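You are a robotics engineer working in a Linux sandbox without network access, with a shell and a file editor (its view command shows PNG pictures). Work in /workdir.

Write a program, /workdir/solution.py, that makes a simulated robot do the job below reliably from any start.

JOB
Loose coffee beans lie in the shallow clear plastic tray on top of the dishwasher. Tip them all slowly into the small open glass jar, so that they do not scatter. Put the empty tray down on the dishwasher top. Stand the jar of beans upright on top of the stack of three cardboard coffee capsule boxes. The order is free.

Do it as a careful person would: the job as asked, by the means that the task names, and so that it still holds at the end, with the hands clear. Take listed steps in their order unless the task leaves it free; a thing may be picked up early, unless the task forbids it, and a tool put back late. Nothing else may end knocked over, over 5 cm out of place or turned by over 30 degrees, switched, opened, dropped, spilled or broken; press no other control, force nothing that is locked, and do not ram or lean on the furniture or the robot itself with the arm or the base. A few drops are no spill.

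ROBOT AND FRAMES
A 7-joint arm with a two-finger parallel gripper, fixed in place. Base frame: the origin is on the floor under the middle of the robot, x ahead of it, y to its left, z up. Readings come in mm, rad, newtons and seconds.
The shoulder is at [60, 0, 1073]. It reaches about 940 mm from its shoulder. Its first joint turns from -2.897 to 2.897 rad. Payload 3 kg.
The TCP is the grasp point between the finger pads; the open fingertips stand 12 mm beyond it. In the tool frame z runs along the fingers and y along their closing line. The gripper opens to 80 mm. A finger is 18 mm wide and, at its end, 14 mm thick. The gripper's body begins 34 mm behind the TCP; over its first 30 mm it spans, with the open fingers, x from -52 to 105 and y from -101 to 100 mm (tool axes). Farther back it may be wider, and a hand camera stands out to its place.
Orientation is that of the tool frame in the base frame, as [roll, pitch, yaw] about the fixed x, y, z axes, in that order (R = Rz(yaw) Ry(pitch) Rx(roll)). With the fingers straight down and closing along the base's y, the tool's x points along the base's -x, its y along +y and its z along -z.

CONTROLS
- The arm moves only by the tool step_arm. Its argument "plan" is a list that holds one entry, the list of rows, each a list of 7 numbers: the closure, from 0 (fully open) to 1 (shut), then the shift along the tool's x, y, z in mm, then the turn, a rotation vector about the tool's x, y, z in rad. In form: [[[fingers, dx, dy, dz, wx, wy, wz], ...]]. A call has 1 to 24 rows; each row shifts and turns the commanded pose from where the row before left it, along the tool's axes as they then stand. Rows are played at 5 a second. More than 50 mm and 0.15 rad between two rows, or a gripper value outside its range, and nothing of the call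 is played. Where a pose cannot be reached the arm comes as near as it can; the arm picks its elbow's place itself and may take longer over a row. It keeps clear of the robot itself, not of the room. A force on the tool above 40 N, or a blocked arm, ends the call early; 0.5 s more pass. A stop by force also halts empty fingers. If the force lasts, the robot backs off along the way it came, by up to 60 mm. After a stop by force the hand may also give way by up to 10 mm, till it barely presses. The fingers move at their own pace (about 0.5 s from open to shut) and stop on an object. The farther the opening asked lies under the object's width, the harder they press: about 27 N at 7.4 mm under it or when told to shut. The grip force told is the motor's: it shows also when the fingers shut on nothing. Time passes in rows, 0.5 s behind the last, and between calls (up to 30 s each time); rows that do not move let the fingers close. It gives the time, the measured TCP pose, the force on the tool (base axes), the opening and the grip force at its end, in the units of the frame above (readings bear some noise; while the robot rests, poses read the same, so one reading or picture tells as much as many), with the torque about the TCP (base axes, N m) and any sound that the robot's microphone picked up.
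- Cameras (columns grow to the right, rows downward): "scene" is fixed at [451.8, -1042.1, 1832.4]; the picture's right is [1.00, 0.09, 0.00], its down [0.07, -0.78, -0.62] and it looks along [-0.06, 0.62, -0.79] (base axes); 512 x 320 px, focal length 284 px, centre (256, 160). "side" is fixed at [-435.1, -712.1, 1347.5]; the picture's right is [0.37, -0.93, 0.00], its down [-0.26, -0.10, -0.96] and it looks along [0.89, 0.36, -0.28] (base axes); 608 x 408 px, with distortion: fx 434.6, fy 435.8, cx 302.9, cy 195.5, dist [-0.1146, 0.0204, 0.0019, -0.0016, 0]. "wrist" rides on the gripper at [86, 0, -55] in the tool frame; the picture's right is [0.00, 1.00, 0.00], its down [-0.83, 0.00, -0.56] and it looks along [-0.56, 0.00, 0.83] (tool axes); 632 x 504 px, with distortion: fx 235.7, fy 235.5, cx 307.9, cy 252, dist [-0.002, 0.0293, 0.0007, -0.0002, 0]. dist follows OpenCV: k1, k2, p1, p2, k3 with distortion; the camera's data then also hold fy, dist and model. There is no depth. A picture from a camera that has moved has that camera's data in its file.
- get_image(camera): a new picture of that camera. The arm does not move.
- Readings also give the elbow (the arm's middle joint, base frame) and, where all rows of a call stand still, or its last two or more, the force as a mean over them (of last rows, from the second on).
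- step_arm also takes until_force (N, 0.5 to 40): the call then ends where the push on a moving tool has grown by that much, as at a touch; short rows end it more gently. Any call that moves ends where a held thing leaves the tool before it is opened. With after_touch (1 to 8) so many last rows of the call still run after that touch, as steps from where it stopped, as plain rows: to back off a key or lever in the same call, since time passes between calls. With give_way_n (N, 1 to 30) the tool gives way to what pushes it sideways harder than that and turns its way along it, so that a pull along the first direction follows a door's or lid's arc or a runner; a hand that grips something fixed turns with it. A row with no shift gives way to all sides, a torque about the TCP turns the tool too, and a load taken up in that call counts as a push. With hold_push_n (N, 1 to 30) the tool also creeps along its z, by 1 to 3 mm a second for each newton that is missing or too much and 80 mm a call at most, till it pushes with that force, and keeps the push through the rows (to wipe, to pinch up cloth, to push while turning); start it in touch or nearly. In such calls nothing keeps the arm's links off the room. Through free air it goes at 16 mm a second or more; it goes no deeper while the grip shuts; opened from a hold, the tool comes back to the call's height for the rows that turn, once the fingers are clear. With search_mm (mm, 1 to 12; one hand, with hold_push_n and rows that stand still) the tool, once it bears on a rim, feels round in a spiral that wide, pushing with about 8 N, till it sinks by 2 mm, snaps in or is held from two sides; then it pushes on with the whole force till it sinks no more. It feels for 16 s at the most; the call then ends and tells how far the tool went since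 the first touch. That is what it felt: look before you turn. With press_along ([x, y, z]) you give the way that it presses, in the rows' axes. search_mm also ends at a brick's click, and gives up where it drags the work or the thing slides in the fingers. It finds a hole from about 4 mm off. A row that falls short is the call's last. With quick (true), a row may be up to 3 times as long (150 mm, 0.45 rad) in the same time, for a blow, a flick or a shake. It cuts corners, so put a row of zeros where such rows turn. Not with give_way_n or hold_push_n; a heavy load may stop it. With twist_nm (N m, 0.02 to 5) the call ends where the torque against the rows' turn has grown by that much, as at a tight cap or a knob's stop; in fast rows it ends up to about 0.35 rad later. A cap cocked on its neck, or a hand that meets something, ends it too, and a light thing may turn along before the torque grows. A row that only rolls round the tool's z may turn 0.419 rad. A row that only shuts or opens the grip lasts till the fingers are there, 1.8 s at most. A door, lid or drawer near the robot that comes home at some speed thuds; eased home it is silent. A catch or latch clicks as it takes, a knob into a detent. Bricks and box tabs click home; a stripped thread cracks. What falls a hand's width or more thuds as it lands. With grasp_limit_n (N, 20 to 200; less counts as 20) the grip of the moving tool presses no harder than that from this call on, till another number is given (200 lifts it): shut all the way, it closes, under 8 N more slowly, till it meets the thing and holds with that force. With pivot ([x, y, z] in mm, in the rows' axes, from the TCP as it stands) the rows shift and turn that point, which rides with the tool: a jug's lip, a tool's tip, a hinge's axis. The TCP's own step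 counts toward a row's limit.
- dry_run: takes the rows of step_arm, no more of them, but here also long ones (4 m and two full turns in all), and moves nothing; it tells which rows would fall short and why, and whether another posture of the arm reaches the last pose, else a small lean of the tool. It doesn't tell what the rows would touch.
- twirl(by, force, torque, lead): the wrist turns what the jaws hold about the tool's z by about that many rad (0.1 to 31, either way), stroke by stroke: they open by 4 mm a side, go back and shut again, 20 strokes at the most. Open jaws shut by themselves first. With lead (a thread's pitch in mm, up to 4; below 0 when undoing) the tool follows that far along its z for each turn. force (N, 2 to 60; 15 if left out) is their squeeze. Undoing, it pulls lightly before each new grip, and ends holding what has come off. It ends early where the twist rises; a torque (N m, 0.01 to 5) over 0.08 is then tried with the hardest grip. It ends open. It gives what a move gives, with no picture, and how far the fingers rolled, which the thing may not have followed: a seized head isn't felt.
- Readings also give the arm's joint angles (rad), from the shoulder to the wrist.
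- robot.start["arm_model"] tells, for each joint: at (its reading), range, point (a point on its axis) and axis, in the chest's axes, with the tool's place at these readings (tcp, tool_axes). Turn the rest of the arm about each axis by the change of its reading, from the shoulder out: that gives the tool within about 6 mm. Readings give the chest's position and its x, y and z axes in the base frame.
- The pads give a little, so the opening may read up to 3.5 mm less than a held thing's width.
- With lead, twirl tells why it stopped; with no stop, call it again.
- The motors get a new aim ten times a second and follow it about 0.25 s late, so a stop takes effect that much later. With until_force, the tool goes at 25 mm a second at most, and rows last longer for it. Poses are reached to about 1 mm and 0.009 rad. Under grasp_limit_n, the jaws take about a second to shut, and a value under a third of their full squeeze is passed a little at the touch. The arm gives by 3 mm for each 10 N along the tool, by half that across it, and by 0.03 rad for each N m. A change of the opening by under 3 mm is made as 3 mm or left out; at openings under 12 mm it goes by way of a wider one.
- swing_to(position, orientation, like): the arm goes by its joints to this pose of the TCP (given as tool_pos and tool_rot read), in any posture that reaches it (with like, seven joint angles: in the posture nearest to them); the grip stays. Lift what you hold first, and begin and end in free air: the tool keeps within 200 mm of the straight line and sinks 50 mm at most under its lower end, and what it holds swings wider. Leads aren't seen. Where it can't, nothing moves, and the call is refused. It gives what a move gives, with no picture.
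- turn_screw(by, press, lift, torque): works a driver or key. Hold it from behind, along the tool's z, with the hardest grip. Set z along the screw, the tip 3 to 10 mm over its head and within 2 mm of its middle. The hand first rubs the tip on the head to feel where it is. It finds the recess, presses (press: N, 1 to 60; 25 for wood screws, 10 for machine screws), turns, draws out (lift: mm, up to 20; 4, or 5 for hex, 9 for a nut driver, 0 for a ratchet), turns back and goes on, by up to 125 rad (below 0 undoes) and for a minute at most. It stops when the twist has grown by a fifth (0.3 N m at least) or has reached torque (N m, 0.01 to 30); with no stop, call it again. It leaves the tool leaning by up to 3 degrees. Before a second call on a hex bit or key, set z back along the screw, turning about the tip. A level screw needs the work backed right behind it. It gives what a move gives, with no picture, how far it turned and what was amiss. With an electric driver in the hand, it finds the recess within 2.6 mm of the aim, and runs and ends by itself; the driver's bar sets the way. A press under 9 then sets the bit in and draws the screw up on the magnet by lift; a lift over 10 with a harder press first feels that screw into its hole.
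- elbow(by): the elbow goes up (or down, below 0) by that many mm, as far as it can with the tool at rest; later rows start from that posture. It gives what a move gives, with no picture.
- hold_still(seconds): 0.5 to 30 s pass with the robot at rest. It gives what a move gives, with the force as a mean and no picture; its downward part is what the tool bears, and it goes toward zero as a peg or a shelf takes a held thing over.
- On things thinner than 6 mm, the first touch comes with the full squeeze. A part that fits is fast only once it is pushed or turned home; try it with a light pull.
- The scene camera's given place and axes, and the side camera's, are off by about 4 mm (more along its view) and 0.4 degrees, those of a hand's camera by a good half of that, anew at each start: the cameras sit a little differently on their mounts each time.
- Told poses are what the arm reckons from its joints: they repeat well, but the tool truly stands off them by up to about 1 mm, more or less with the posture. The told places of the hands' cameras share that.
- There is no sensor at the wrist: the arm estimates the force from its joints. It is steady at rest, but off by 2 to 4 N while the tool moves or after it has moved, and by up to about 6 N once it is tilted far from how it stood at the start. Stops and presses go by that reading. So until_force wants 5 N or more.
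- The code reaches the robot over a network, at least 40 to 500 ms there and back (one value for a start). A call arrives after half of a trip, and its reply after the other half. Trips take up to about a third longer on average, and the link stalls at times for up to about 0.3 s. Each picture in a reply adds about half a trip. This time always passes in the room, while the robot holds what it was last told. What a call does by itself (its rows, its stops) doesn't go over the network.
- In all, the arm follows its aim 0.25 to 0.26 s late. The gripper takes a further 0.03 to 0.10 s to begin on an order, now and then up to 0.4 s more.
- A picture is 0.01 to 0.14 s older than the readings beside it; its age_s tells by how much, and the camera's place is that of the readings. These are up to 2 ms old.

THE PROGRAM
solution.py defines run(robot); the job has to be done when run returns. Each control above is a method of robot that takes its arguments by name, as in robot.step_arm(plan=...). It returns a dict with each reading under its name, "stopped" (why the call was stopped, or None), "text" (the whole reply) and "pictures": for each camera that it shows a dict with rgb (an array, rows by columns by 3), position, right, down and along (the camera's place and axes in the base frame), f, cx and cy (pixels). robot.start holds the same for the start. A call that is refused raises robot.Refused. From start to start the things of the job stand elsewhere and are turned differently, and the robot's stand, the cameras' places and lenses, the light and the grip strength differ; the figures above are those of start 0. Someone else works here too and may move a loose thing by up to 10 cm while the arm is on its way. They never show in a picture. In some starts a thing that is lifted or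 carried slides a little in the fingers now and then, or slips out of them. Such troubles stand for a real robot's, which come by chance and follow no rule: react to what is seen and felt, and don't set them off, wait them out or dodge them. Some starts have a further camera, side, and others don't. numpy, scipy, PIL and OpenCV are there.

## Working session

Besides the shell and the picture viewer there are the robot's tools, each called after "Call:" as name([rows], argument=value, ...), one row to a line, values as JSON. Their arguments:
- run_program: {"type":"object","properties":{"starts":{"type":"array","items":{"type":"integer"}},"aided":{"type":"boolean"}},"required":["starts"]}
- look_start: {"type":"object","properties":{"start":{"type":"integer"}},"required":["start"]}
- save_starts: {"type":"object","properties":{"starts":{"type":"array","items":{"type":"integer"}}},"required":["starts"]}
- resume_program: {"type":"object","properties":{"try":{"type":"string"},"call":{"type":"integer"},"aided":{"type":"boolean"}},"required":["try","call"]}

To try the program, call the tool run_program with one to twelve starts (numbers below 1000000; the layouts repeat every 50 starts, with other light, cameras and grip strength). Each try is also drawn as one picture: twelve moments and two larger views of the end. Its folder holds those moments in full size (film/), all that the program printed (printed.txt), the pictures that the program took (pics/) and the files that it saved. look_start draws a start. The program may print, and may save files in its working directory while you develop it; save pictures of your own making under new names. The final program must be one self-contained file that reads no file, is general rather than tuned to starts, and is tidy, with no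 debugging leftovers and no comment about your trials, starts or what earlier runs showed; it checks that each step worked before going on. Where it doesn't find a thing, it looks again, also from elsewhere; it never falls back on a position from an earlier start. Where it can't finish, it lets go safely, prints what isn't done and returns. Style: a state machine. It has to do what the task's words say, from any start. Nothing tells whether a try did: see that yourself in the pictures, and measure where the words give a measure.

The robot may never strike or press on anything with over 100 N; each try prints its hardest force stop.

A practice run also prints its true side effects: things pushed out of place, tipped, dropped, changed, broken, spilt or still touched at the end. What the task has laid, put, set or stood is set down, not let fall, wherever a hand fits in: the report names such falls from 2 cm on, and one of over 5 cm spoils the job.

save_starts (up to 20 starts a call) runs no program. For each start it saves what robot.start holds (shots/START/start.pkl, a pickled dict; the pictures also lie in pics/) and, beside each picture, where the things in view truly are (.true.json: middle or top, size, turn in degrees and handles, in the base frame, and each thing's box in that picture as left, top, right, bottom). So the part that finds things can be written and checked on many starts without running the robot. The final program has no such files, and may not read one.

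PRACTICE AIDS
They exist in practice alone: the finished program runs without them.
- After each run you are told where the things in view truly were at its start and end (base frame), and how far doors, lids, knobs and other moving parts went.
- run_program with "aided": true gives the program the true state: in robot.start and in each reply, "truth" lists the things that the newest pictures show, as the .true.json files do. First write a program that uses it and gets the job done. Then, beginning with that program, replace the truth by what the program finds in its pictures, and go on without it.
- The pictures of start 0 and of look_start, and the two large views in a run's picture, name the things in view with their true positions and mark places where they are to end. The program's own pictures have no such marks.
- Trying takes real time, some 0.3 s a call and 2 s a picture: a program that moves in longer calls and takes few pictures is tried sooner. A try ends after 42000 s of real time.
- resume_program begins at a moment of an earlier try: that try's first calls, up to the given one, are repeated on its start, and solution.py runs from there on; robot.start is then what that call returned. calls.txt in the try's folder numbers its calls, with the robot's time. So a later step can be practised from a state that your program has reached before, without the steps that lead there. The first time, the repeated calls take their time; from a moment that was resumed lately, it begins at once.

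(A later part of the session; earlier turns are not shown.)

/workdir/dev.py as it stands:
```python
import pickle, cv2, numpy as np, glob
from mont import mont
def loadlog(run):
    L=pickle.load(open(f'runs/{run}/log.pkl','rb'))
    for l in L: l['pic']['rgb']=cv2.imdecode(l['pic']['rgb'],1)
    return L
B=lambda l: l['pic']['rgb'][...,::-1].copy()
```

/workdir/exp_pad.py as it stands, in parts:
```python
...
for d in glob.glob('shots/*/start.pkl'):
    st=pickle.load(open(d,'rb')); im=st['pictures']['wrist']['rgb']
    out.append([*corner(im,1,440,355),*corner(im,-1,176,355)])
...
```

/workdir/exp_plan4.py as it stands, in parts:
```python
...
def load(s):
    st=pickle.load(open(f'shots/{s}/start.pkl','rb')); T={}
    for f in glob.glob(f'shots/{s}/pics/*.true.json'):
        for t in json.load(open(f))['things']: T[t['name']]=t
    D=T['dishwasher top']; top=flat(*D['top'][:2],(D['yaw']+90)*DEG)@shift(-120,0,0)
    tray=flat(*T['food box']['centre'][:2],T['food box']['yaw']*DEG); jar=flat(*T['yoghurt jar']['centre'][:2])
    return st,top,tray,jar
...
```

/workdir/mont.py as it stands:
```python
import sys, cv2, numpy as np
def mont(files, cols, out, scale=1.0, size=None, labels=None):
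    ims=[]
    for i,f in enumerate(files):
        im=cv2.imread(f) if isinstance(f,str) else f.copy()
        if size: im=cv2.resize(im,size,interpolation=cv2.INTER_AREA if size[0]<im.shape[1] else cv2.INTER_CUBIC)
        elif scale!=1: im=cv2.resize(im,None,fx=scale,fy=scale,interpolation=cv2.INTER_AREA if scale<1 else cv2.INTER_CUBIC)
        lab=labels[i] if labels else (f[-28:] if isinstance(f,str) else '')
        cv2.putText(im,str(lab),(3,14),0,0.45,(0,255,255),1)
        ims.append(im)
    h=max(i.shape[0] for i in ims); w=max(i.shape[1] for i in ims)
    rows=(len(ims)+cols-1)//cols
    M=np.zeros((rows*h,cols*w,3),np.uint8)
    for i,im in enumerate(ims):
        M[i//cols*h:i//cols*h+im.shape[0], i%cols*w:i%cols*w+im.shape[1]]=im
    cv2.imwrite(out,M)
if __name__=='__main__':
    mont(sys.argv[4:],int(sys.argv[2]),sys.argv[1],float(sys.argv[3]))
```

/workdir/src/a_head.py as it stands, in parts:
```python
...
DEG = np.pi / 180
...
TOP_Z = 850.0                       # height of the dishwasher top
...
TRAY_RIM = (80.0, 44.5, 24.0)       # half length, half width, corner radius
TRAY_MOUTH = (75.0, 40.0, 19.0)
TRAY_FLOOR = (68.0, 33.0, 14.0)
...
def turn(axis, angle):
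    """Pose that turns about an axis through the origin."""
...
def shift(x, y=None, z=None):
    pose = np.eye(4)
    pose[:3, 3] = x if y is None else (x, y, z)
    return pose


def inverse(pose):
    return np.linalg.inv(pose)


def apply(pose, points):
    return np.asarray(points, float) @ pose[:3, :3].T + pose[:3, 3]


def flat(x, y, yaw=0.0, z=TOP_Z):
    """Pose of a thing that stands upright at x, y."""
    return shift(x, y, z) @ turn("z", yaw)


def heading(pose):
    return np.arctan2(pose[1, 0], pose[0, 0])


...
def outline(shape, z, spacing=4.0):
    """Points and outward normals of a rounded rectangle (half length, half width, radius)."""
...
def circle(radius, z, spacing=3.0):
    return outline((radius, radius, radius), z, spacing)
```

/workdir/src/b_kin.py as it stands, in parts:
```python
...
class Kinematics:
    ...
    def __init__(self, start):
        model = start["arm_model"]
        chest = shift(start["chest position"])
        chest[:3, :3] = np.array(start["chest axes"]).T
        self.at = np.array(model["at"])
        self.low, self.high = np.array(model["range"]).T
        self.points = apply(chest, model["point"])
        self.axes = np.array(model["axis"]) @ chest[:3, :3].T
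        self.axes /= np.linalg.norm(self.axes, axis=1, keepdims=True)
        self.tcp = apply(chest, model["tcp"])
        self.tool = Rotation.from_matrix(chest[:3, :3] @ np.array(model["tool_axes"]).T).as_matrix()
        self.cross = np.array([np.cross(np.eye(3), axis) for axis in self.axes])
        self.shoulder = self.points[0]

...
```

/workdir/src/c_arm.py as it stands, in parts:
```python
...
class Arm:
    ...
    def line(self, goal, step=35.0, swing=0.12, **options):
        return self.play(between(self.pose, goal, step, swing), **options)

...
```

View /workdir/v/a.png

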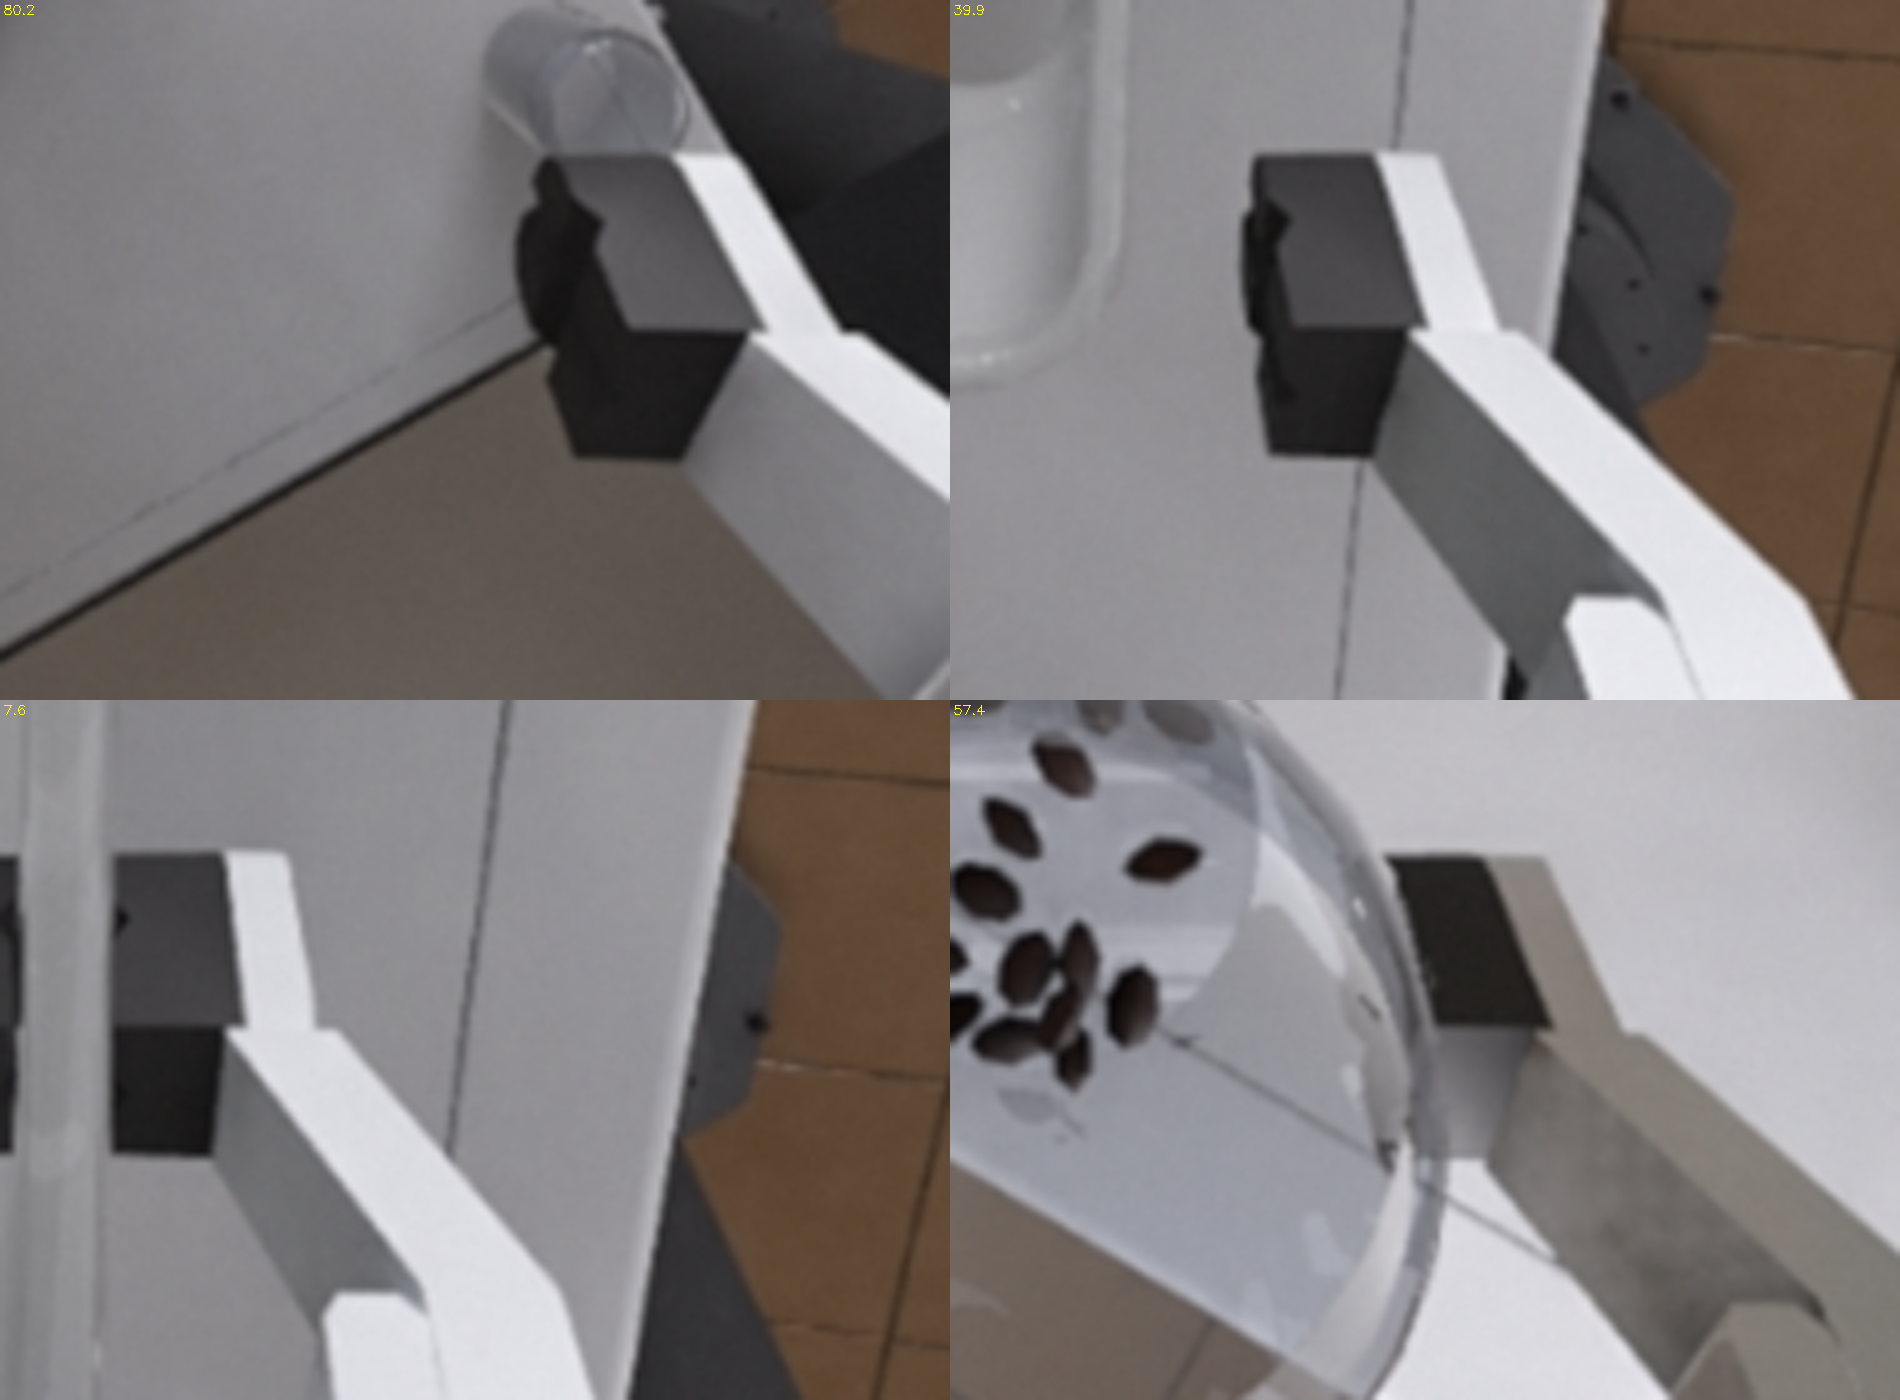

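```bash
cd /workdir && cat > src/e_see.py <<'E'


# ---------------------------------------------------------------- pictures

class Picture:
    """A camera's picture that can be read at points of the room. Hidden points read as NaN."""

    def __init__(self, data, offset=(0, 0, 0)):
        self.pose = shift(np.add(data["position"], offset))
        self.pose[:3, :3] = np.array([data["right"], data["down"], data["along"]]).T
        self.focus = np.array([data["f"], data.get("fy", data["f"])])
        self.centre = np.array([data["cx"], data["cy"]]) - 0.5
        self.distortion = data.get("dist", np.zeros(5))
        self.colour = np.log(cv2.GaussianBlur(data["rgb"].astype(np.float32), (0, 0), 0.7) + 8)
        self.light = self.colour.mean(axis=2)

    def project(self, points):
        local = apply(inverse(self.pose), points)
        depth = np.maximum(local[..., 2], 1e-3)
        x, y = np.clip(local[..., 0] / depth, -3, 3), np.clip(local[..., 1] / depth, -3, 3)
        k1, k2, p1, p2, k3 = self.distortion
        r2 = x * x + y * y
        near = np.minimum(r2, 2.5)
        gain = 1 + near * (k1 + near * (k2 + near * k3))
        pixels = np.stack([x * gain + 2 * p1 * x * y + p2 * (r2 + 2 * x * x),
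                           y * gain + p1 * (r2 + 2 * y * y) + 2 * p2 * x * y], axis=-1)
        return np.where(local[..., 2:] > 1, pixels * self.focus + self.centre, -1e3)

    def read(self, points, image=None):
        """The log brightness (or another image) at an array (n, m, 3) of points."""
        image = self.light if image is None else image
        return cv2.remap(image, self.project(points).astype(np.float32), None, cv2.INTER_LINEAR,
                         borderValue=(np.nan,) * 4)

    def hide(self, pose, low, high):
        """Blank out what a box, given by two corners in the frame pose, covers."""
        steps = [np.linspace(a, b, 5) for a, b in zip(low, high)]
        points = apply(pose, np.stack(np.meshgrid(*steps), axis=-1).reshape(-1, 3))
        pixels = self.project(points[apply(inverse(self.pose), points)[:, 2] > 5])
        if len(pixels):
            mask = np.zeros(self.light.shape, np.uint8)
            cv2.fillConvexPoly(mask, cv2.convexHull(np.round(pixels).astype(np.int32)), 1)
            self.light[mask > 0] = self.colour[mask > 0] = np.nan

    def hide_hand(self, tool, gap):
        self.hide(tool, (-30, -100, -60), (21, 100, -34))
        for side in (1, -1):
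            for z, deep, inner, outer in ((-7, 13, -1, 15.5), (-18, -7, 8, 22), (-29, -18, 11, 27), (-36, -27, 5, 28)):
                self.hide(tool, (-11, side * (gap / 2 + inner), z), (11, side * (gap / 2 + outer), deep))


class Contour:
    """A curve on a thing, with the way it shows: rate(inner, middle, outer) rates the brightness across it."""

    def __init__(self, curve, width, rate, weight=1.0):
        self.points, self.normals = curve
        self.width, self.rate, self.weight = width, rate, weight

    def ratings(self, picture, poses):
        """How well each of its points shows (up to 1) with the thing at each of the poses."""
        across = [self.points + k * self.width * self.normals for k in (-1, 0, 1)]
        return self.rate(*(picture.read(p @ poses[:, :3, :3].transpose(0, 2, 1) + poses[:, None, :3, 3])
                           for p in across))


def segment(a, b, normal, spacing):
    n = max(2, int(np.linalg.norm(np.subtract(b, a)) / spacing))
    return np.linspace(a, b, n), np.tile(normal, (n, 1)).astype(float)


def joined(*curves):
    return tuple(np.concatenate(parts) for parts in zip(*curves))


def brighter_inside(inner, middle, outer):
    return np.tanh((inner - outer) / 0.6)


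def match(pictures, contours, poses):
    """The mean rating of the contours for each of the poses; what is hidden counts as nothing."""
    total = sum(c.weight * np.nan_to_num(c.ratings(p, poses)).mean(axis=1) for c in contours for p in pictures)
    return total / len(pictures) / sum(c.weight for c in contours)


def nudged(pose, steps):
    """The pose moved along and turned about its own axes by each row (x, y, z, wx, wy, wz) of steps."""
    moves = np.tile(np.eye(4), (len(steps), 1, 1))
    moves[:, :3, 3], moves[:, :3, :3] = steps[:, :3], Rotation.from_rotvec(steps[:, 3:]).as_matrix()
    return pose @ moves


def climb(score, pose, reach, first=9, rounds=5):
    """The best-scoring pose within reach (x, y, z, wx, wy, wz) of pose, and its score."""
    reach, count = np.array(reach, float), first
    for _ in range(rounds):
        axes = [np.linspace(-r, r, count) if r else [0.0] for r in reach]
        poses = nudged(pose, np.stack(np.meshgrid(*axes), axis=-1).reshape(-1, 6))
        scores = np.concatenate([score(part) for part in np.array_split(poses, 1 + len(poses) // 2000)])
        pose, reach, count = poses[np.argmax(scores)], reach * 2 / (count - 1), 5
    return pose, scores.max()


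class Chart:
    """A level grid of points over a patch (depth from, to, left from, to) of the frame."""

    def __init__(self, frame, patch, cell):
        self.frame, self.cell = frame, cell
        u, v = np.meshgrid(np.arange(*patch[:2], cell), np.arange(*patch[2:], cell), indexing="ij")
        self.local = np.stack([u, v, 0 * u], axis=-1)

    def points(self, z, move=(0, 0, 0)):
        return apply(self.frame, self.local + move + [0, 0, z])

    def gather(self, layers, offsets):
        """For each cell, the sum over the layers of the value that lies at the layer's offset from it."""
        cells = np.round(offsets[:, :2] / self.cell).astype(int)
        rows, columns = self.local.shape[:2]
        total = np.zeros((rows, columns), np.float32)
        for layer, (i, j) in zip(layers, cells):
            total[max(0, -i):rows - max(0, i), max(0, -j):columns - max(0, j)] += (
                layer[max(0, i):rows + min(0, i), max(0, j):columns + min(0, j)])
        return total

    def peaks(self, scores, yaws, count, apart_by):
        """Poses at the highest scores (yaws, rows, columns) that lie apart from each other."""
        best, which = scores.max(axis=0), scores.argmax(axis=0)
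        poses = []
        for _ in range(count):
            cell = np.unravel_index(np.argmax(best), best.shape)
            poses.append(self.frame @ shift(self.local[cell]) @ turn("z", yaws[which[cell]]))
            best[np.linalg.norm(self.local - self.local[cell], axis=-1) < apart_by] = -np.inf
        return poses


# ---------------------------------------------------------------- finding things

# Where the dark pads meet the white fingers of the open hand, in the tool frame.
PAD_EDGES = [Contour(joined(segment((8.7, side * 50.0, 11), (8.7, side * 50.0, -5), (0, -side, 0), 1.2),
                            segment((7.5, side * 48.8, -6.2), (-7.5, side * 48.8, -6.2), (0, -side, 0), 1.2)),
                     0.7, brighter_inside) for side in (1, -1)]
TOP_EDGES = [Contour(joined(segment((0, -295, 0), (0, 295, 0), (-1, 0, 0), 10),
                            segment((5, 300, 0), (400, 300, 0), (0, 1, 0), 10),
                            segment((5, -300, 0), (260, -300, 0), (0, -1, 0), 10)), width, brighter_inside)
             for width in (9.0, 3.0)]


def camera_offset(data, tool):
    """How far the hand camera truly sits from its told place (tool axes), judged by the open fingers."""
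    picture = Picture(data)
    seen, score = climb(lambda poses: match([picture], PAD_EDGES, poses), tool, (8, 8, 8, 0, 0, 0), first=21)
    return apply(inverse(seen), tool[:3, 3]) if score > 0.5 else np.zeros(3)


def tints(picture):
    """Images of how green, how like cardboard, how white and how black each pixel is."""
    red, green, blue = picture.colour.transpose(2, 0, 1)
    light = picture.light - np.nanmedian(picture.light)
    warm = red - blue - np.nanmedian((red - blue)[light > 0.3])
    return dict(green=np.clip(np.minimum(green - red - 0.12, 2 * (green - blue)) / 0.15, 0, 1),
                card=np.clip((warm - 0.25) / 0.2, 0, 1),
                white=np.clip(light / 0.4, 0, 1) * np.clip((0.25 - warm) / 0.1, 0, 1),
                black=np.clip((-0.4 - light) / 0.4, 0, 1))


# Spots that show a tint from most sides: (tint, weight, height, depths, lefts) in the frame of the dishwasher top.
LANDMARKS = [
    ("green", 3.0, 60, (390, 430, 470), (0,)),
    ("green", 3.0, 160, (390, 430, 470), (0,)),
    ("green", 2.0, 20, (260, 300, 340), (-30, 30)),
    ("card", 1.0, 90, (490, 550), (200, 245)),
    ("card", 1.0, 220, (490, 550), (200, 245)),
    ("black", 0.7, 230, (345, 385), (-215, -175)),
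    ("white", 3.0, 0, (40, 120, 200), (-260, -130, 0, 130, 260)),
    ("white", -1.5, 0, (40, 120, 200), (-360, 360)),
]


def find_top(pictures):
    """The frame of the dishwasher top, from the tints of what stands on it, then from its edges."""
    chart = Chart(shift(0, 0, TOP_Z), (-1400, 1400, -1400, 1400), 20.0)
    images = [tints(picture) for picture in pictures]
    layers, offsets = [], []
    for tint, weight, z, depths, lefts in LANDMARKS:
        layer = sum(np.nan_to_num(p.read(chart.points(z), i[tint])) for p, i in zip(pictures, images))
        spots = [(u, v, 0) for u in depths for v in lefts]
        layers += [layer * weight / len(spots) / len(pictures)] * len(spots)
        offsets += spots
    yaws = np.arange(0, 360, 4) * DEG
    scores = np.array([chart.gather(layers, apply(turn("z", yaw), offsets)) for yaw in yaws])
    return chart.peaks(scores, yaws, 1, 0)[0], scores.max()


def fit_top(pictures, top):
    top, _ = climb(lambda poses: match(pictures, TOP_EDGES[:1], poses), top, (70, 70, 0, 0, 0, 12 * DEG), 17, 2)
    return climb(lambda poses: match(pictures, TOP_EDGES[1:], poses), top, (10, 10, 0, 0, 0, 1.5 * DEG), 9, 3)
E
cat > lib.py <<'E'
import pickle,glob,json,time
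for f in ('a_head','b_kin','c_arm','d_plan','e_see'):
    exec(compile(open(f'/workdir/src/{f}.py').read(),f,'exec'))
from dev import loadlog,B
from mont import mont
def toolpose(r):
    p=shift(r['tool_pos']); p[:3,:3]=Rotation.from_euler('xyz',r['tool_rot']).as_matrix(); return p
def shot(s):
    st=pickle.load(open(f'shots/{s}/start.pkl','rb')); T={}
    for f in glob.glob(f'shots/{s}/pics/*.true.json'):
        j=json.load(open(f)); 
        for t in (j if isinstance(j,list) else j['things']):
            if 'size' in t: T[t['name']]=t
    return st,T
def truetop(T):
    D=T['dishwasher top']; return flat(*D['top'][:2],(D['yaw']+90)*DEG)@shift(-120,0,0)
SHOTS=sorted(int(d.split('/')[1]) for d in glob.glob('shots/*/start.pkl'))
def draw(im,pic,P,col=(0,0,255),k=1):
    for u,v in pic.project(P).reshape(-1,2):
        if abs(u)<2000 and abs(v)<2000: cv2.circle(im,(int(round((u+.5)*k-.5)),int(round((v+.5)*k-.5))),1,col,-1)
E
head -c 600 shots/0/pics/*wrist.true.json; cat > t_room.py <<'E'
from lib import *
O=[];R=[]
for s in SHOTS:
    st,T=shot(s); tool=toolpose(st); t0=time.process_time()
    off=camera_offset(st['pictures']['wrist'],tool); O.append(off)
    pics=[Picture(d,tool[:3,:3]@off if c=='wrist' else (0,0,0)) for c,d in st['pictures'].items()]
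    pics[list(st['pictures']).index('wrist')].hide_hand(tool,80)
    t1=time.process_time(); top,sc=find_top(pics); t2=time.process_time(); top2,sc2=fit_top(pics,top); t3=time.process_time()
    e=inverse(truetop(T))@top; e2=inverse(truetop(T))@top2
    R.append([*e[:2,3],heading(e)/DEG,sc,*e2[:2,3],heading(e2)/DEG,sc2])
    if np.abs(R[-1][:2]).max()>45 or abs(R[-1][2])>7 or np.abs(R[-1][4:6]).max()>10: print(s,np.round(R[-1],2),len(pics))
np.set_printoptions(suppress=True,precision=2)
print(np.mean(O,0),np.std(O,0),np.abs(O).max(0)); print(np.mean(R,0),np.std(R,0),np.min(R,0),np.max(R,0),sep='\n'); print(t1-t0,t2-t1,t3-t2)
E
python3 t_room.py
```

```text
{"time_s": 0.0, "things": [{"name": "food box", "centre": [335.0, -673.0, 880.0], "size": [162.0, 90.0, 61.0], "yaw": 91.0, "tilt": 0, "foot_top_z": [850.0, 911.0], "box": [162, 247, 230, 283]}, {"name": "yoghurt jar", "centre": [266.0, -340.0, 885.0], "size": [60.0, 60.0, 70.0], "yaw": -112.0, "tilt": 0, "foot_top_z": [850.0, 920.0], "box": [309, 228, 333, 259]}, {"name": "dishwasher top", "top": [335.0, -540.0, 850.0], "size": [520.0, 200.0], "yaw": -90.0}, {"name": "sealed box of medium roast capsules", "centre": [738.0, -317.0, 1072.0], "size": [94.0, 125.0, 89.0], "yaw": -90.0, "tilt": 0,2 [-35.    20.    -4.     6.44 -28.12   1.25  -0.25   0.31] 3
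6 [-45.   -20.     4.     9.19 -53.73  -0.61  -0.12   0.25] 3
7 [ 15.    50.    -8.     8.19 -28.91  -0.28  -0.22   0.24] 3
8 [-45.    20.    -4.     7.56 -12.5  -13.07   1.72   0.26] 3
13 [ -5.    10.    -4.     7.45 -11.94  -6.33   0.03   0.39] 3
15 [-35.   -40.     4.     9.   -13.75  -2.61  -0.31   0.33] 3
18 [ 25.   -60.     4.     8.24 -26.06 -14.46  -0.12   0.27] 3
19 [-5.00e+00  4.00e+01 -8.00e+00  8.26e+00  1.30e+00  4.80e-01 -3.00e-02
  4.30e-01] 3
21 [  5.   -20.     0.    10.41  11.25  -0.62  -0.19   0.26] 3
25 [-45.    20.    -4.     8.41 -15.08  -3.65  -0.06   0.39] 3
26 [-15.    10.    -4.     9.45 -48.71  -6.86   0.31   0.29] 3
30 [ 5.   50.   -4.    9.01 -3.69 -0.58 -0.25  0.41] 3
31 [-45.    30.    -4.    10.21 -39.36  -3.03   0.12   0.43] 3
32 [-15.   -60.    10.     8.88 -65.66   0.08   0.72   0.18] 3
36 [-35.     0.    -4.     9.04 -50.01  -2.54   0.5    0.32] 3
37 [-5.500e+01 -6.000e+01  4.000e+00  8.700e+00 -2.072e+01 -2.050e+00
 -3.000e-02  3.000e-01] 3
40 [ -5.   -10.     4.     9.21 -13.15 -10.01   1.19   0.31] 3
41 [ -5.     0.     0.     8.83 -19.38  -3.75   0.19   0.27] 3
43 [-5.00e+00  6.00e+01 -1.20e+01  9.23e+00  1.00e-02  2.08e+00 -9.00e-02
  4.10e-01] 3
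45 [ 25.    30.    -6.     8.55 -13.56  -7.97  -0.47   0.33] 3
48 [-5.   80.   -8.    7.47 -4.26  3.19 -0.31  0.56] 3
49 [ 55.   -60.     8.     9.13  -6.12  -5.33   0.5    0.24] 3
51 [-35.   -30.     4.     8.85 -39.39  -0.74   0.25   0.42] 3
52 [-35.   -20.     4.     8.03 -12.59  -8.19   0.34   0.37] 3
150 [-55.    20.    -4.     6.83  -5.12  -2.92   0.41   0.31] 3
151 [  5.    30.    -4.     7.71 -19.88   0.7   -0.34   0.35] 3
[ 0.69 -0.19 -0.31] [1.78 1.74 2.35] [5.8  6.35 5.55]
[-13.33   7.5   -1.6    8.59 -11.    -2.63   0.11   0.35]
[21.23 29.36  4.44  0.8  15.11  3.63  0.38  0.09]
[-55.   -60.   -12.     6.44 -65.66 -14.46  -0.5    0.18]
[55.   80.   10.   10.41 11.25  3.46  1.72  0.58]
0.14995376400000282 0.12664478199999962 0.7394895150000025
```

```bash
cd /workdir && python3 -c "import matplotlib" ; cat >> lib.py <<'E'
def logs(pattern):
    for d in sorted(glob.glob(f'runs/{pattern}')):
        try: L=loadlog(d[5:])
        except FileNotFoundError: continue
        w=[l for l in L if l['cam']=='wrist'][0]; off=camera_offset(w['pic'],toolpose(w['reply']))
        for l in L:
            l['run']=d[5:]; l['off']=off; l['tool']=toolpose(l['reply'])
        yield d[5:],L
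def picof(l,hide=True):
    if l['cam']!='wrist': return Picture(l['pic'])
    p=Picture(l['pic'],l['tool'][:3,:3]@l['off'])
    if hide: p.hide_hand(l['tool'],l['reply']['finger_gap'])
    return p
def truejar(T): c=T['yoghurt jar']['centre']; return flat(c[0],c[1],0,c[2]-35)
def truetray(T): c=T['food box']['centre']; return flat(c[0],c[1],T['food box']['yaw']*DEG,c[2]-30)
def plot(curves,xs,lo,hi,w=600,h=400,title=''):
    im=np.full((h,w,3),30,np.uint8); X=lambda x:int((x-xs[0])/(xs[-1]-xs[0])*(w-1)); Y=lambda y:int((hi-y)/(hi-lo)*(h-1))
    for x in np.arange(np.ceil(xs[0]),xs[-1]+.1,2): cv2.line(im,(X(x),0),(X(x),h),(60,60,60)); cv2.putText(im,'%g'%x,(X(x),h-4),0,.35,(200,200,200))
    cv2.line(im,(0,Y(0)),(w,Y(0)),(120,120,120)); rng=np.random.default_rng(1)
    for c in curves: cv2.polylines(im,[np.array([(X(x),Y(y)) for x,y in zip(xs,np.nan_to_num(c))],np.int32)],False,tuple(int(v) for v in rng.integers(90,255,3)),1,cv2.LINE_AA)
    cv2.putText(im,title+' range %g..%g'%(lo,hi),(5,30),0,.5,(255,255,255)); return im
np.set_printoptions(suppress=True,precision=2,linewidth=160)
E
cat > t_prof.py <<'E'
from lib import *
import warnings; warnings.simplefilter('ignore')
C={}
xs=np.arange(-14,10.1,.5); M=[]
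for r,L in list(logs('010*'))+list(logs('007*')):
    for l in L:
        if l['cam']!='wrist' or l['name'] not in('survey2','hoverjar','hovertray') : continue
        T=l['truth']; p=picof(l)
        if len(M)<3 and l['name']!='hoverjar': im=B(l); im[np.isnan(p.light)]//=2; M.append(im)
        def prof(pose,cv,img=None):
            P=apply(pose,cv[0][:,None]+xs[None,:,None]*cv[1][:,None]); v=p.read(P,img); v=v-v[:,-8:-4].mean(1,keepdims=True); return np.nanmedian(v,0)
        if l['name']!='hovertray' and T['yoghurt jar']['tilt']<5 and (r[:3]=='010' or l['name']=='survey2'):
            C.setdefault('jar '+l['name'],[]).append(prof(truejar(T),circle(26,70)))
            if l['name']=='survey2': C.setdefault('jarblue '+l['name'],[]).append(prof(truejar(T),circle(26,70),p.colour[...,2]-p.colour[...,0]))
        if l['name']!='hoverjar':
            C.setdefault('rim '+l['name'],[]).append(prof(truetray(T),outline(TRAY_RIM,61)))
            C.setdefault('floor '+l['name'],[]).append(prof(truetray(T),outline(TRAY_FLOOR,2)))
mont([plot(v,xs,-.3,.3,title=k) for k,v in sorted(C.items())]+M[:2],3,'v/a.png')
E
python3 t_prof.py
```

```text
Traceback (most recent call last):
  File "<string>", line 1, in <module>
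    import matplotlib
ModuleNotFoundError: No module named 'matplotlib'
```

View /workdir/v/a.png

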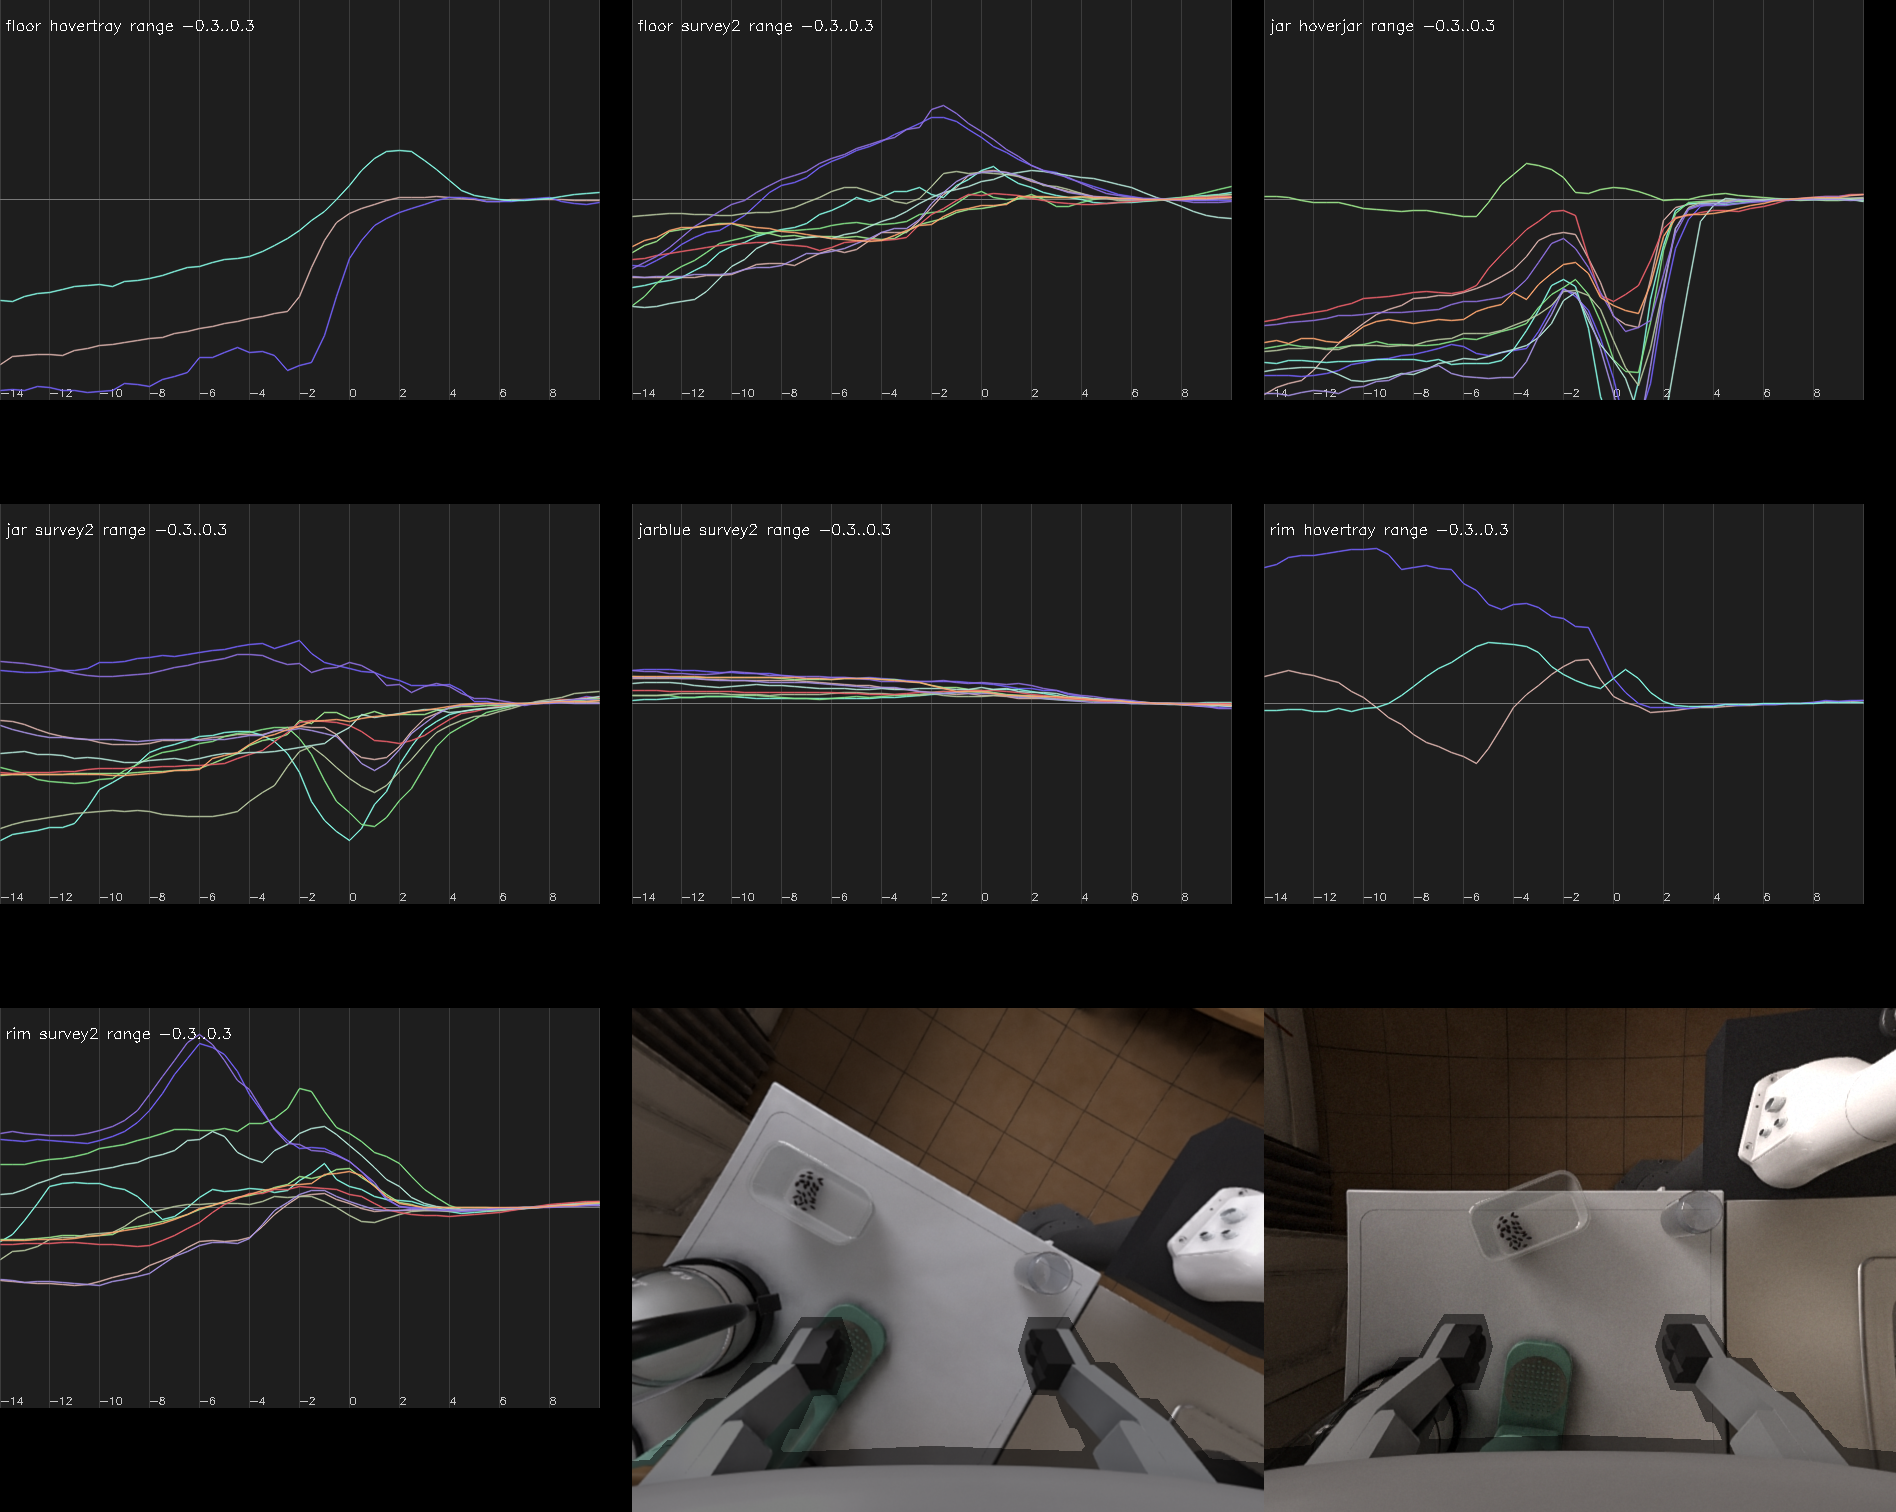

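```bash
cd /workdir && python3 -c "
from lib import *
ims=[];lab=[]
for r,L in logs('007*'):
    for n in ('hovertray','lifttray','pour 25','pour 70','pour 104'):
        l=[l for l in L if l['name']==n and l['cam']=='wrist'][-1]
        im=B(l); p=picof(l); draw(im,p,apply(truejar(l['truth']),circle(33,70,12)[0])); ims.append(im);lab.append(r+n)
mont(ims,5,'v/a.png',0.62,labels=lab)
"
```

```text
(no output)
```

View /workdir/v/a.png

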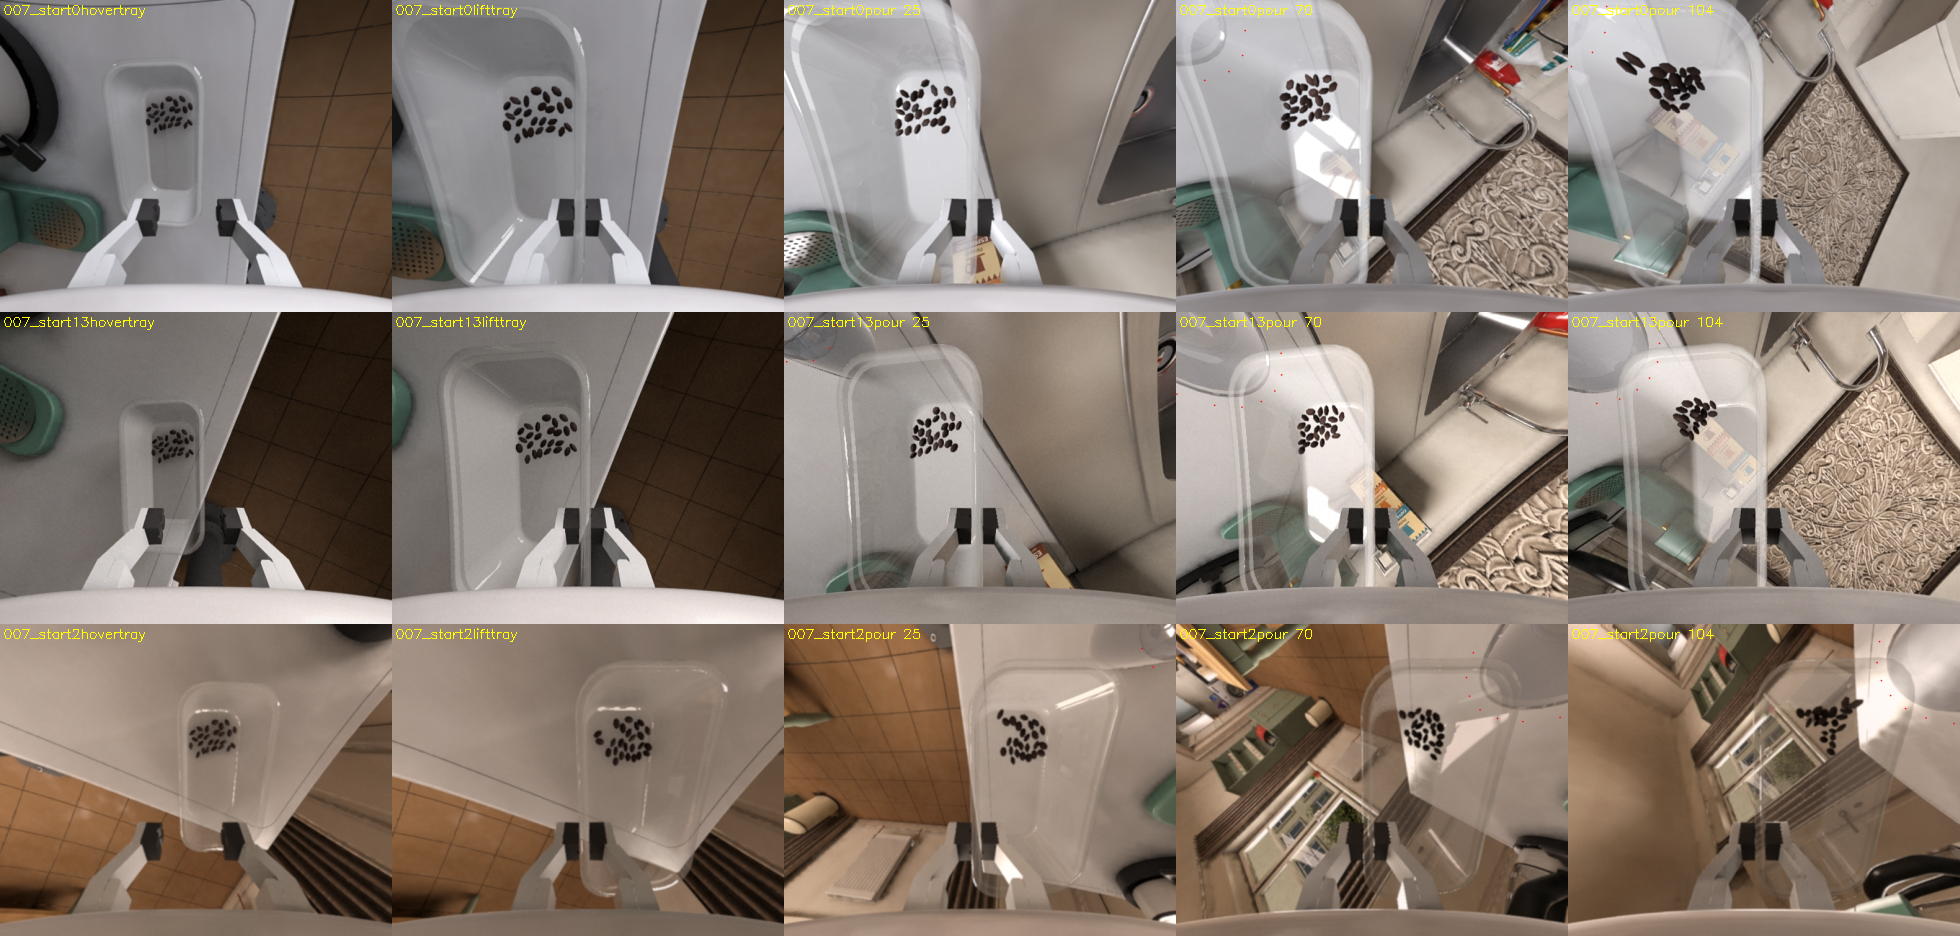

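```bash
cd /workdir && python3 -c "
from lib import *
ims=[];lab=[]
for r,L in logs('007*'):
    for n in ('survey2','hovertray','lifttray'):
        l=[l for l in L if l['name']==n and l['cam']=='wrist'][-1]
        p=picof(l); tr=truetray(l['truth'])
        ch=Chart(tr,(-95,95,-60,60),0.33)
        g=p.read(ch.points(61).transpose(1,0,2).copy()); g=np.nan_to_num(g,nan=np.nanmedian(g))
        g=g-cv2.GaussianBlur(np.clip(g,np.median(g)-.3,9),(0,0),25)
        im=cv2.cvtColor(np.clip(128+g*700,0,255).astype(np.uint8),cv2.COLOR_GRAY2BGR)
        for x,y,_ in outline(TRAY_RIM,0,10)[0]: cv2.circle(im,(int((x+95)/.33),int((y+60)/.33)),1,(0,0,255),-1)
        for x,y,_ in outline(TRAY_MOUTH,0,10)[0]: cv2.circle(im,(int((x+95)/.33),int((y+60)/.33)),1,(0,255,0),-1)
        ims.append(im);lab.append(r+n)
mont(ims,3,'v/a.png',1,labels=lab)
"
```

```text
(no output)
```

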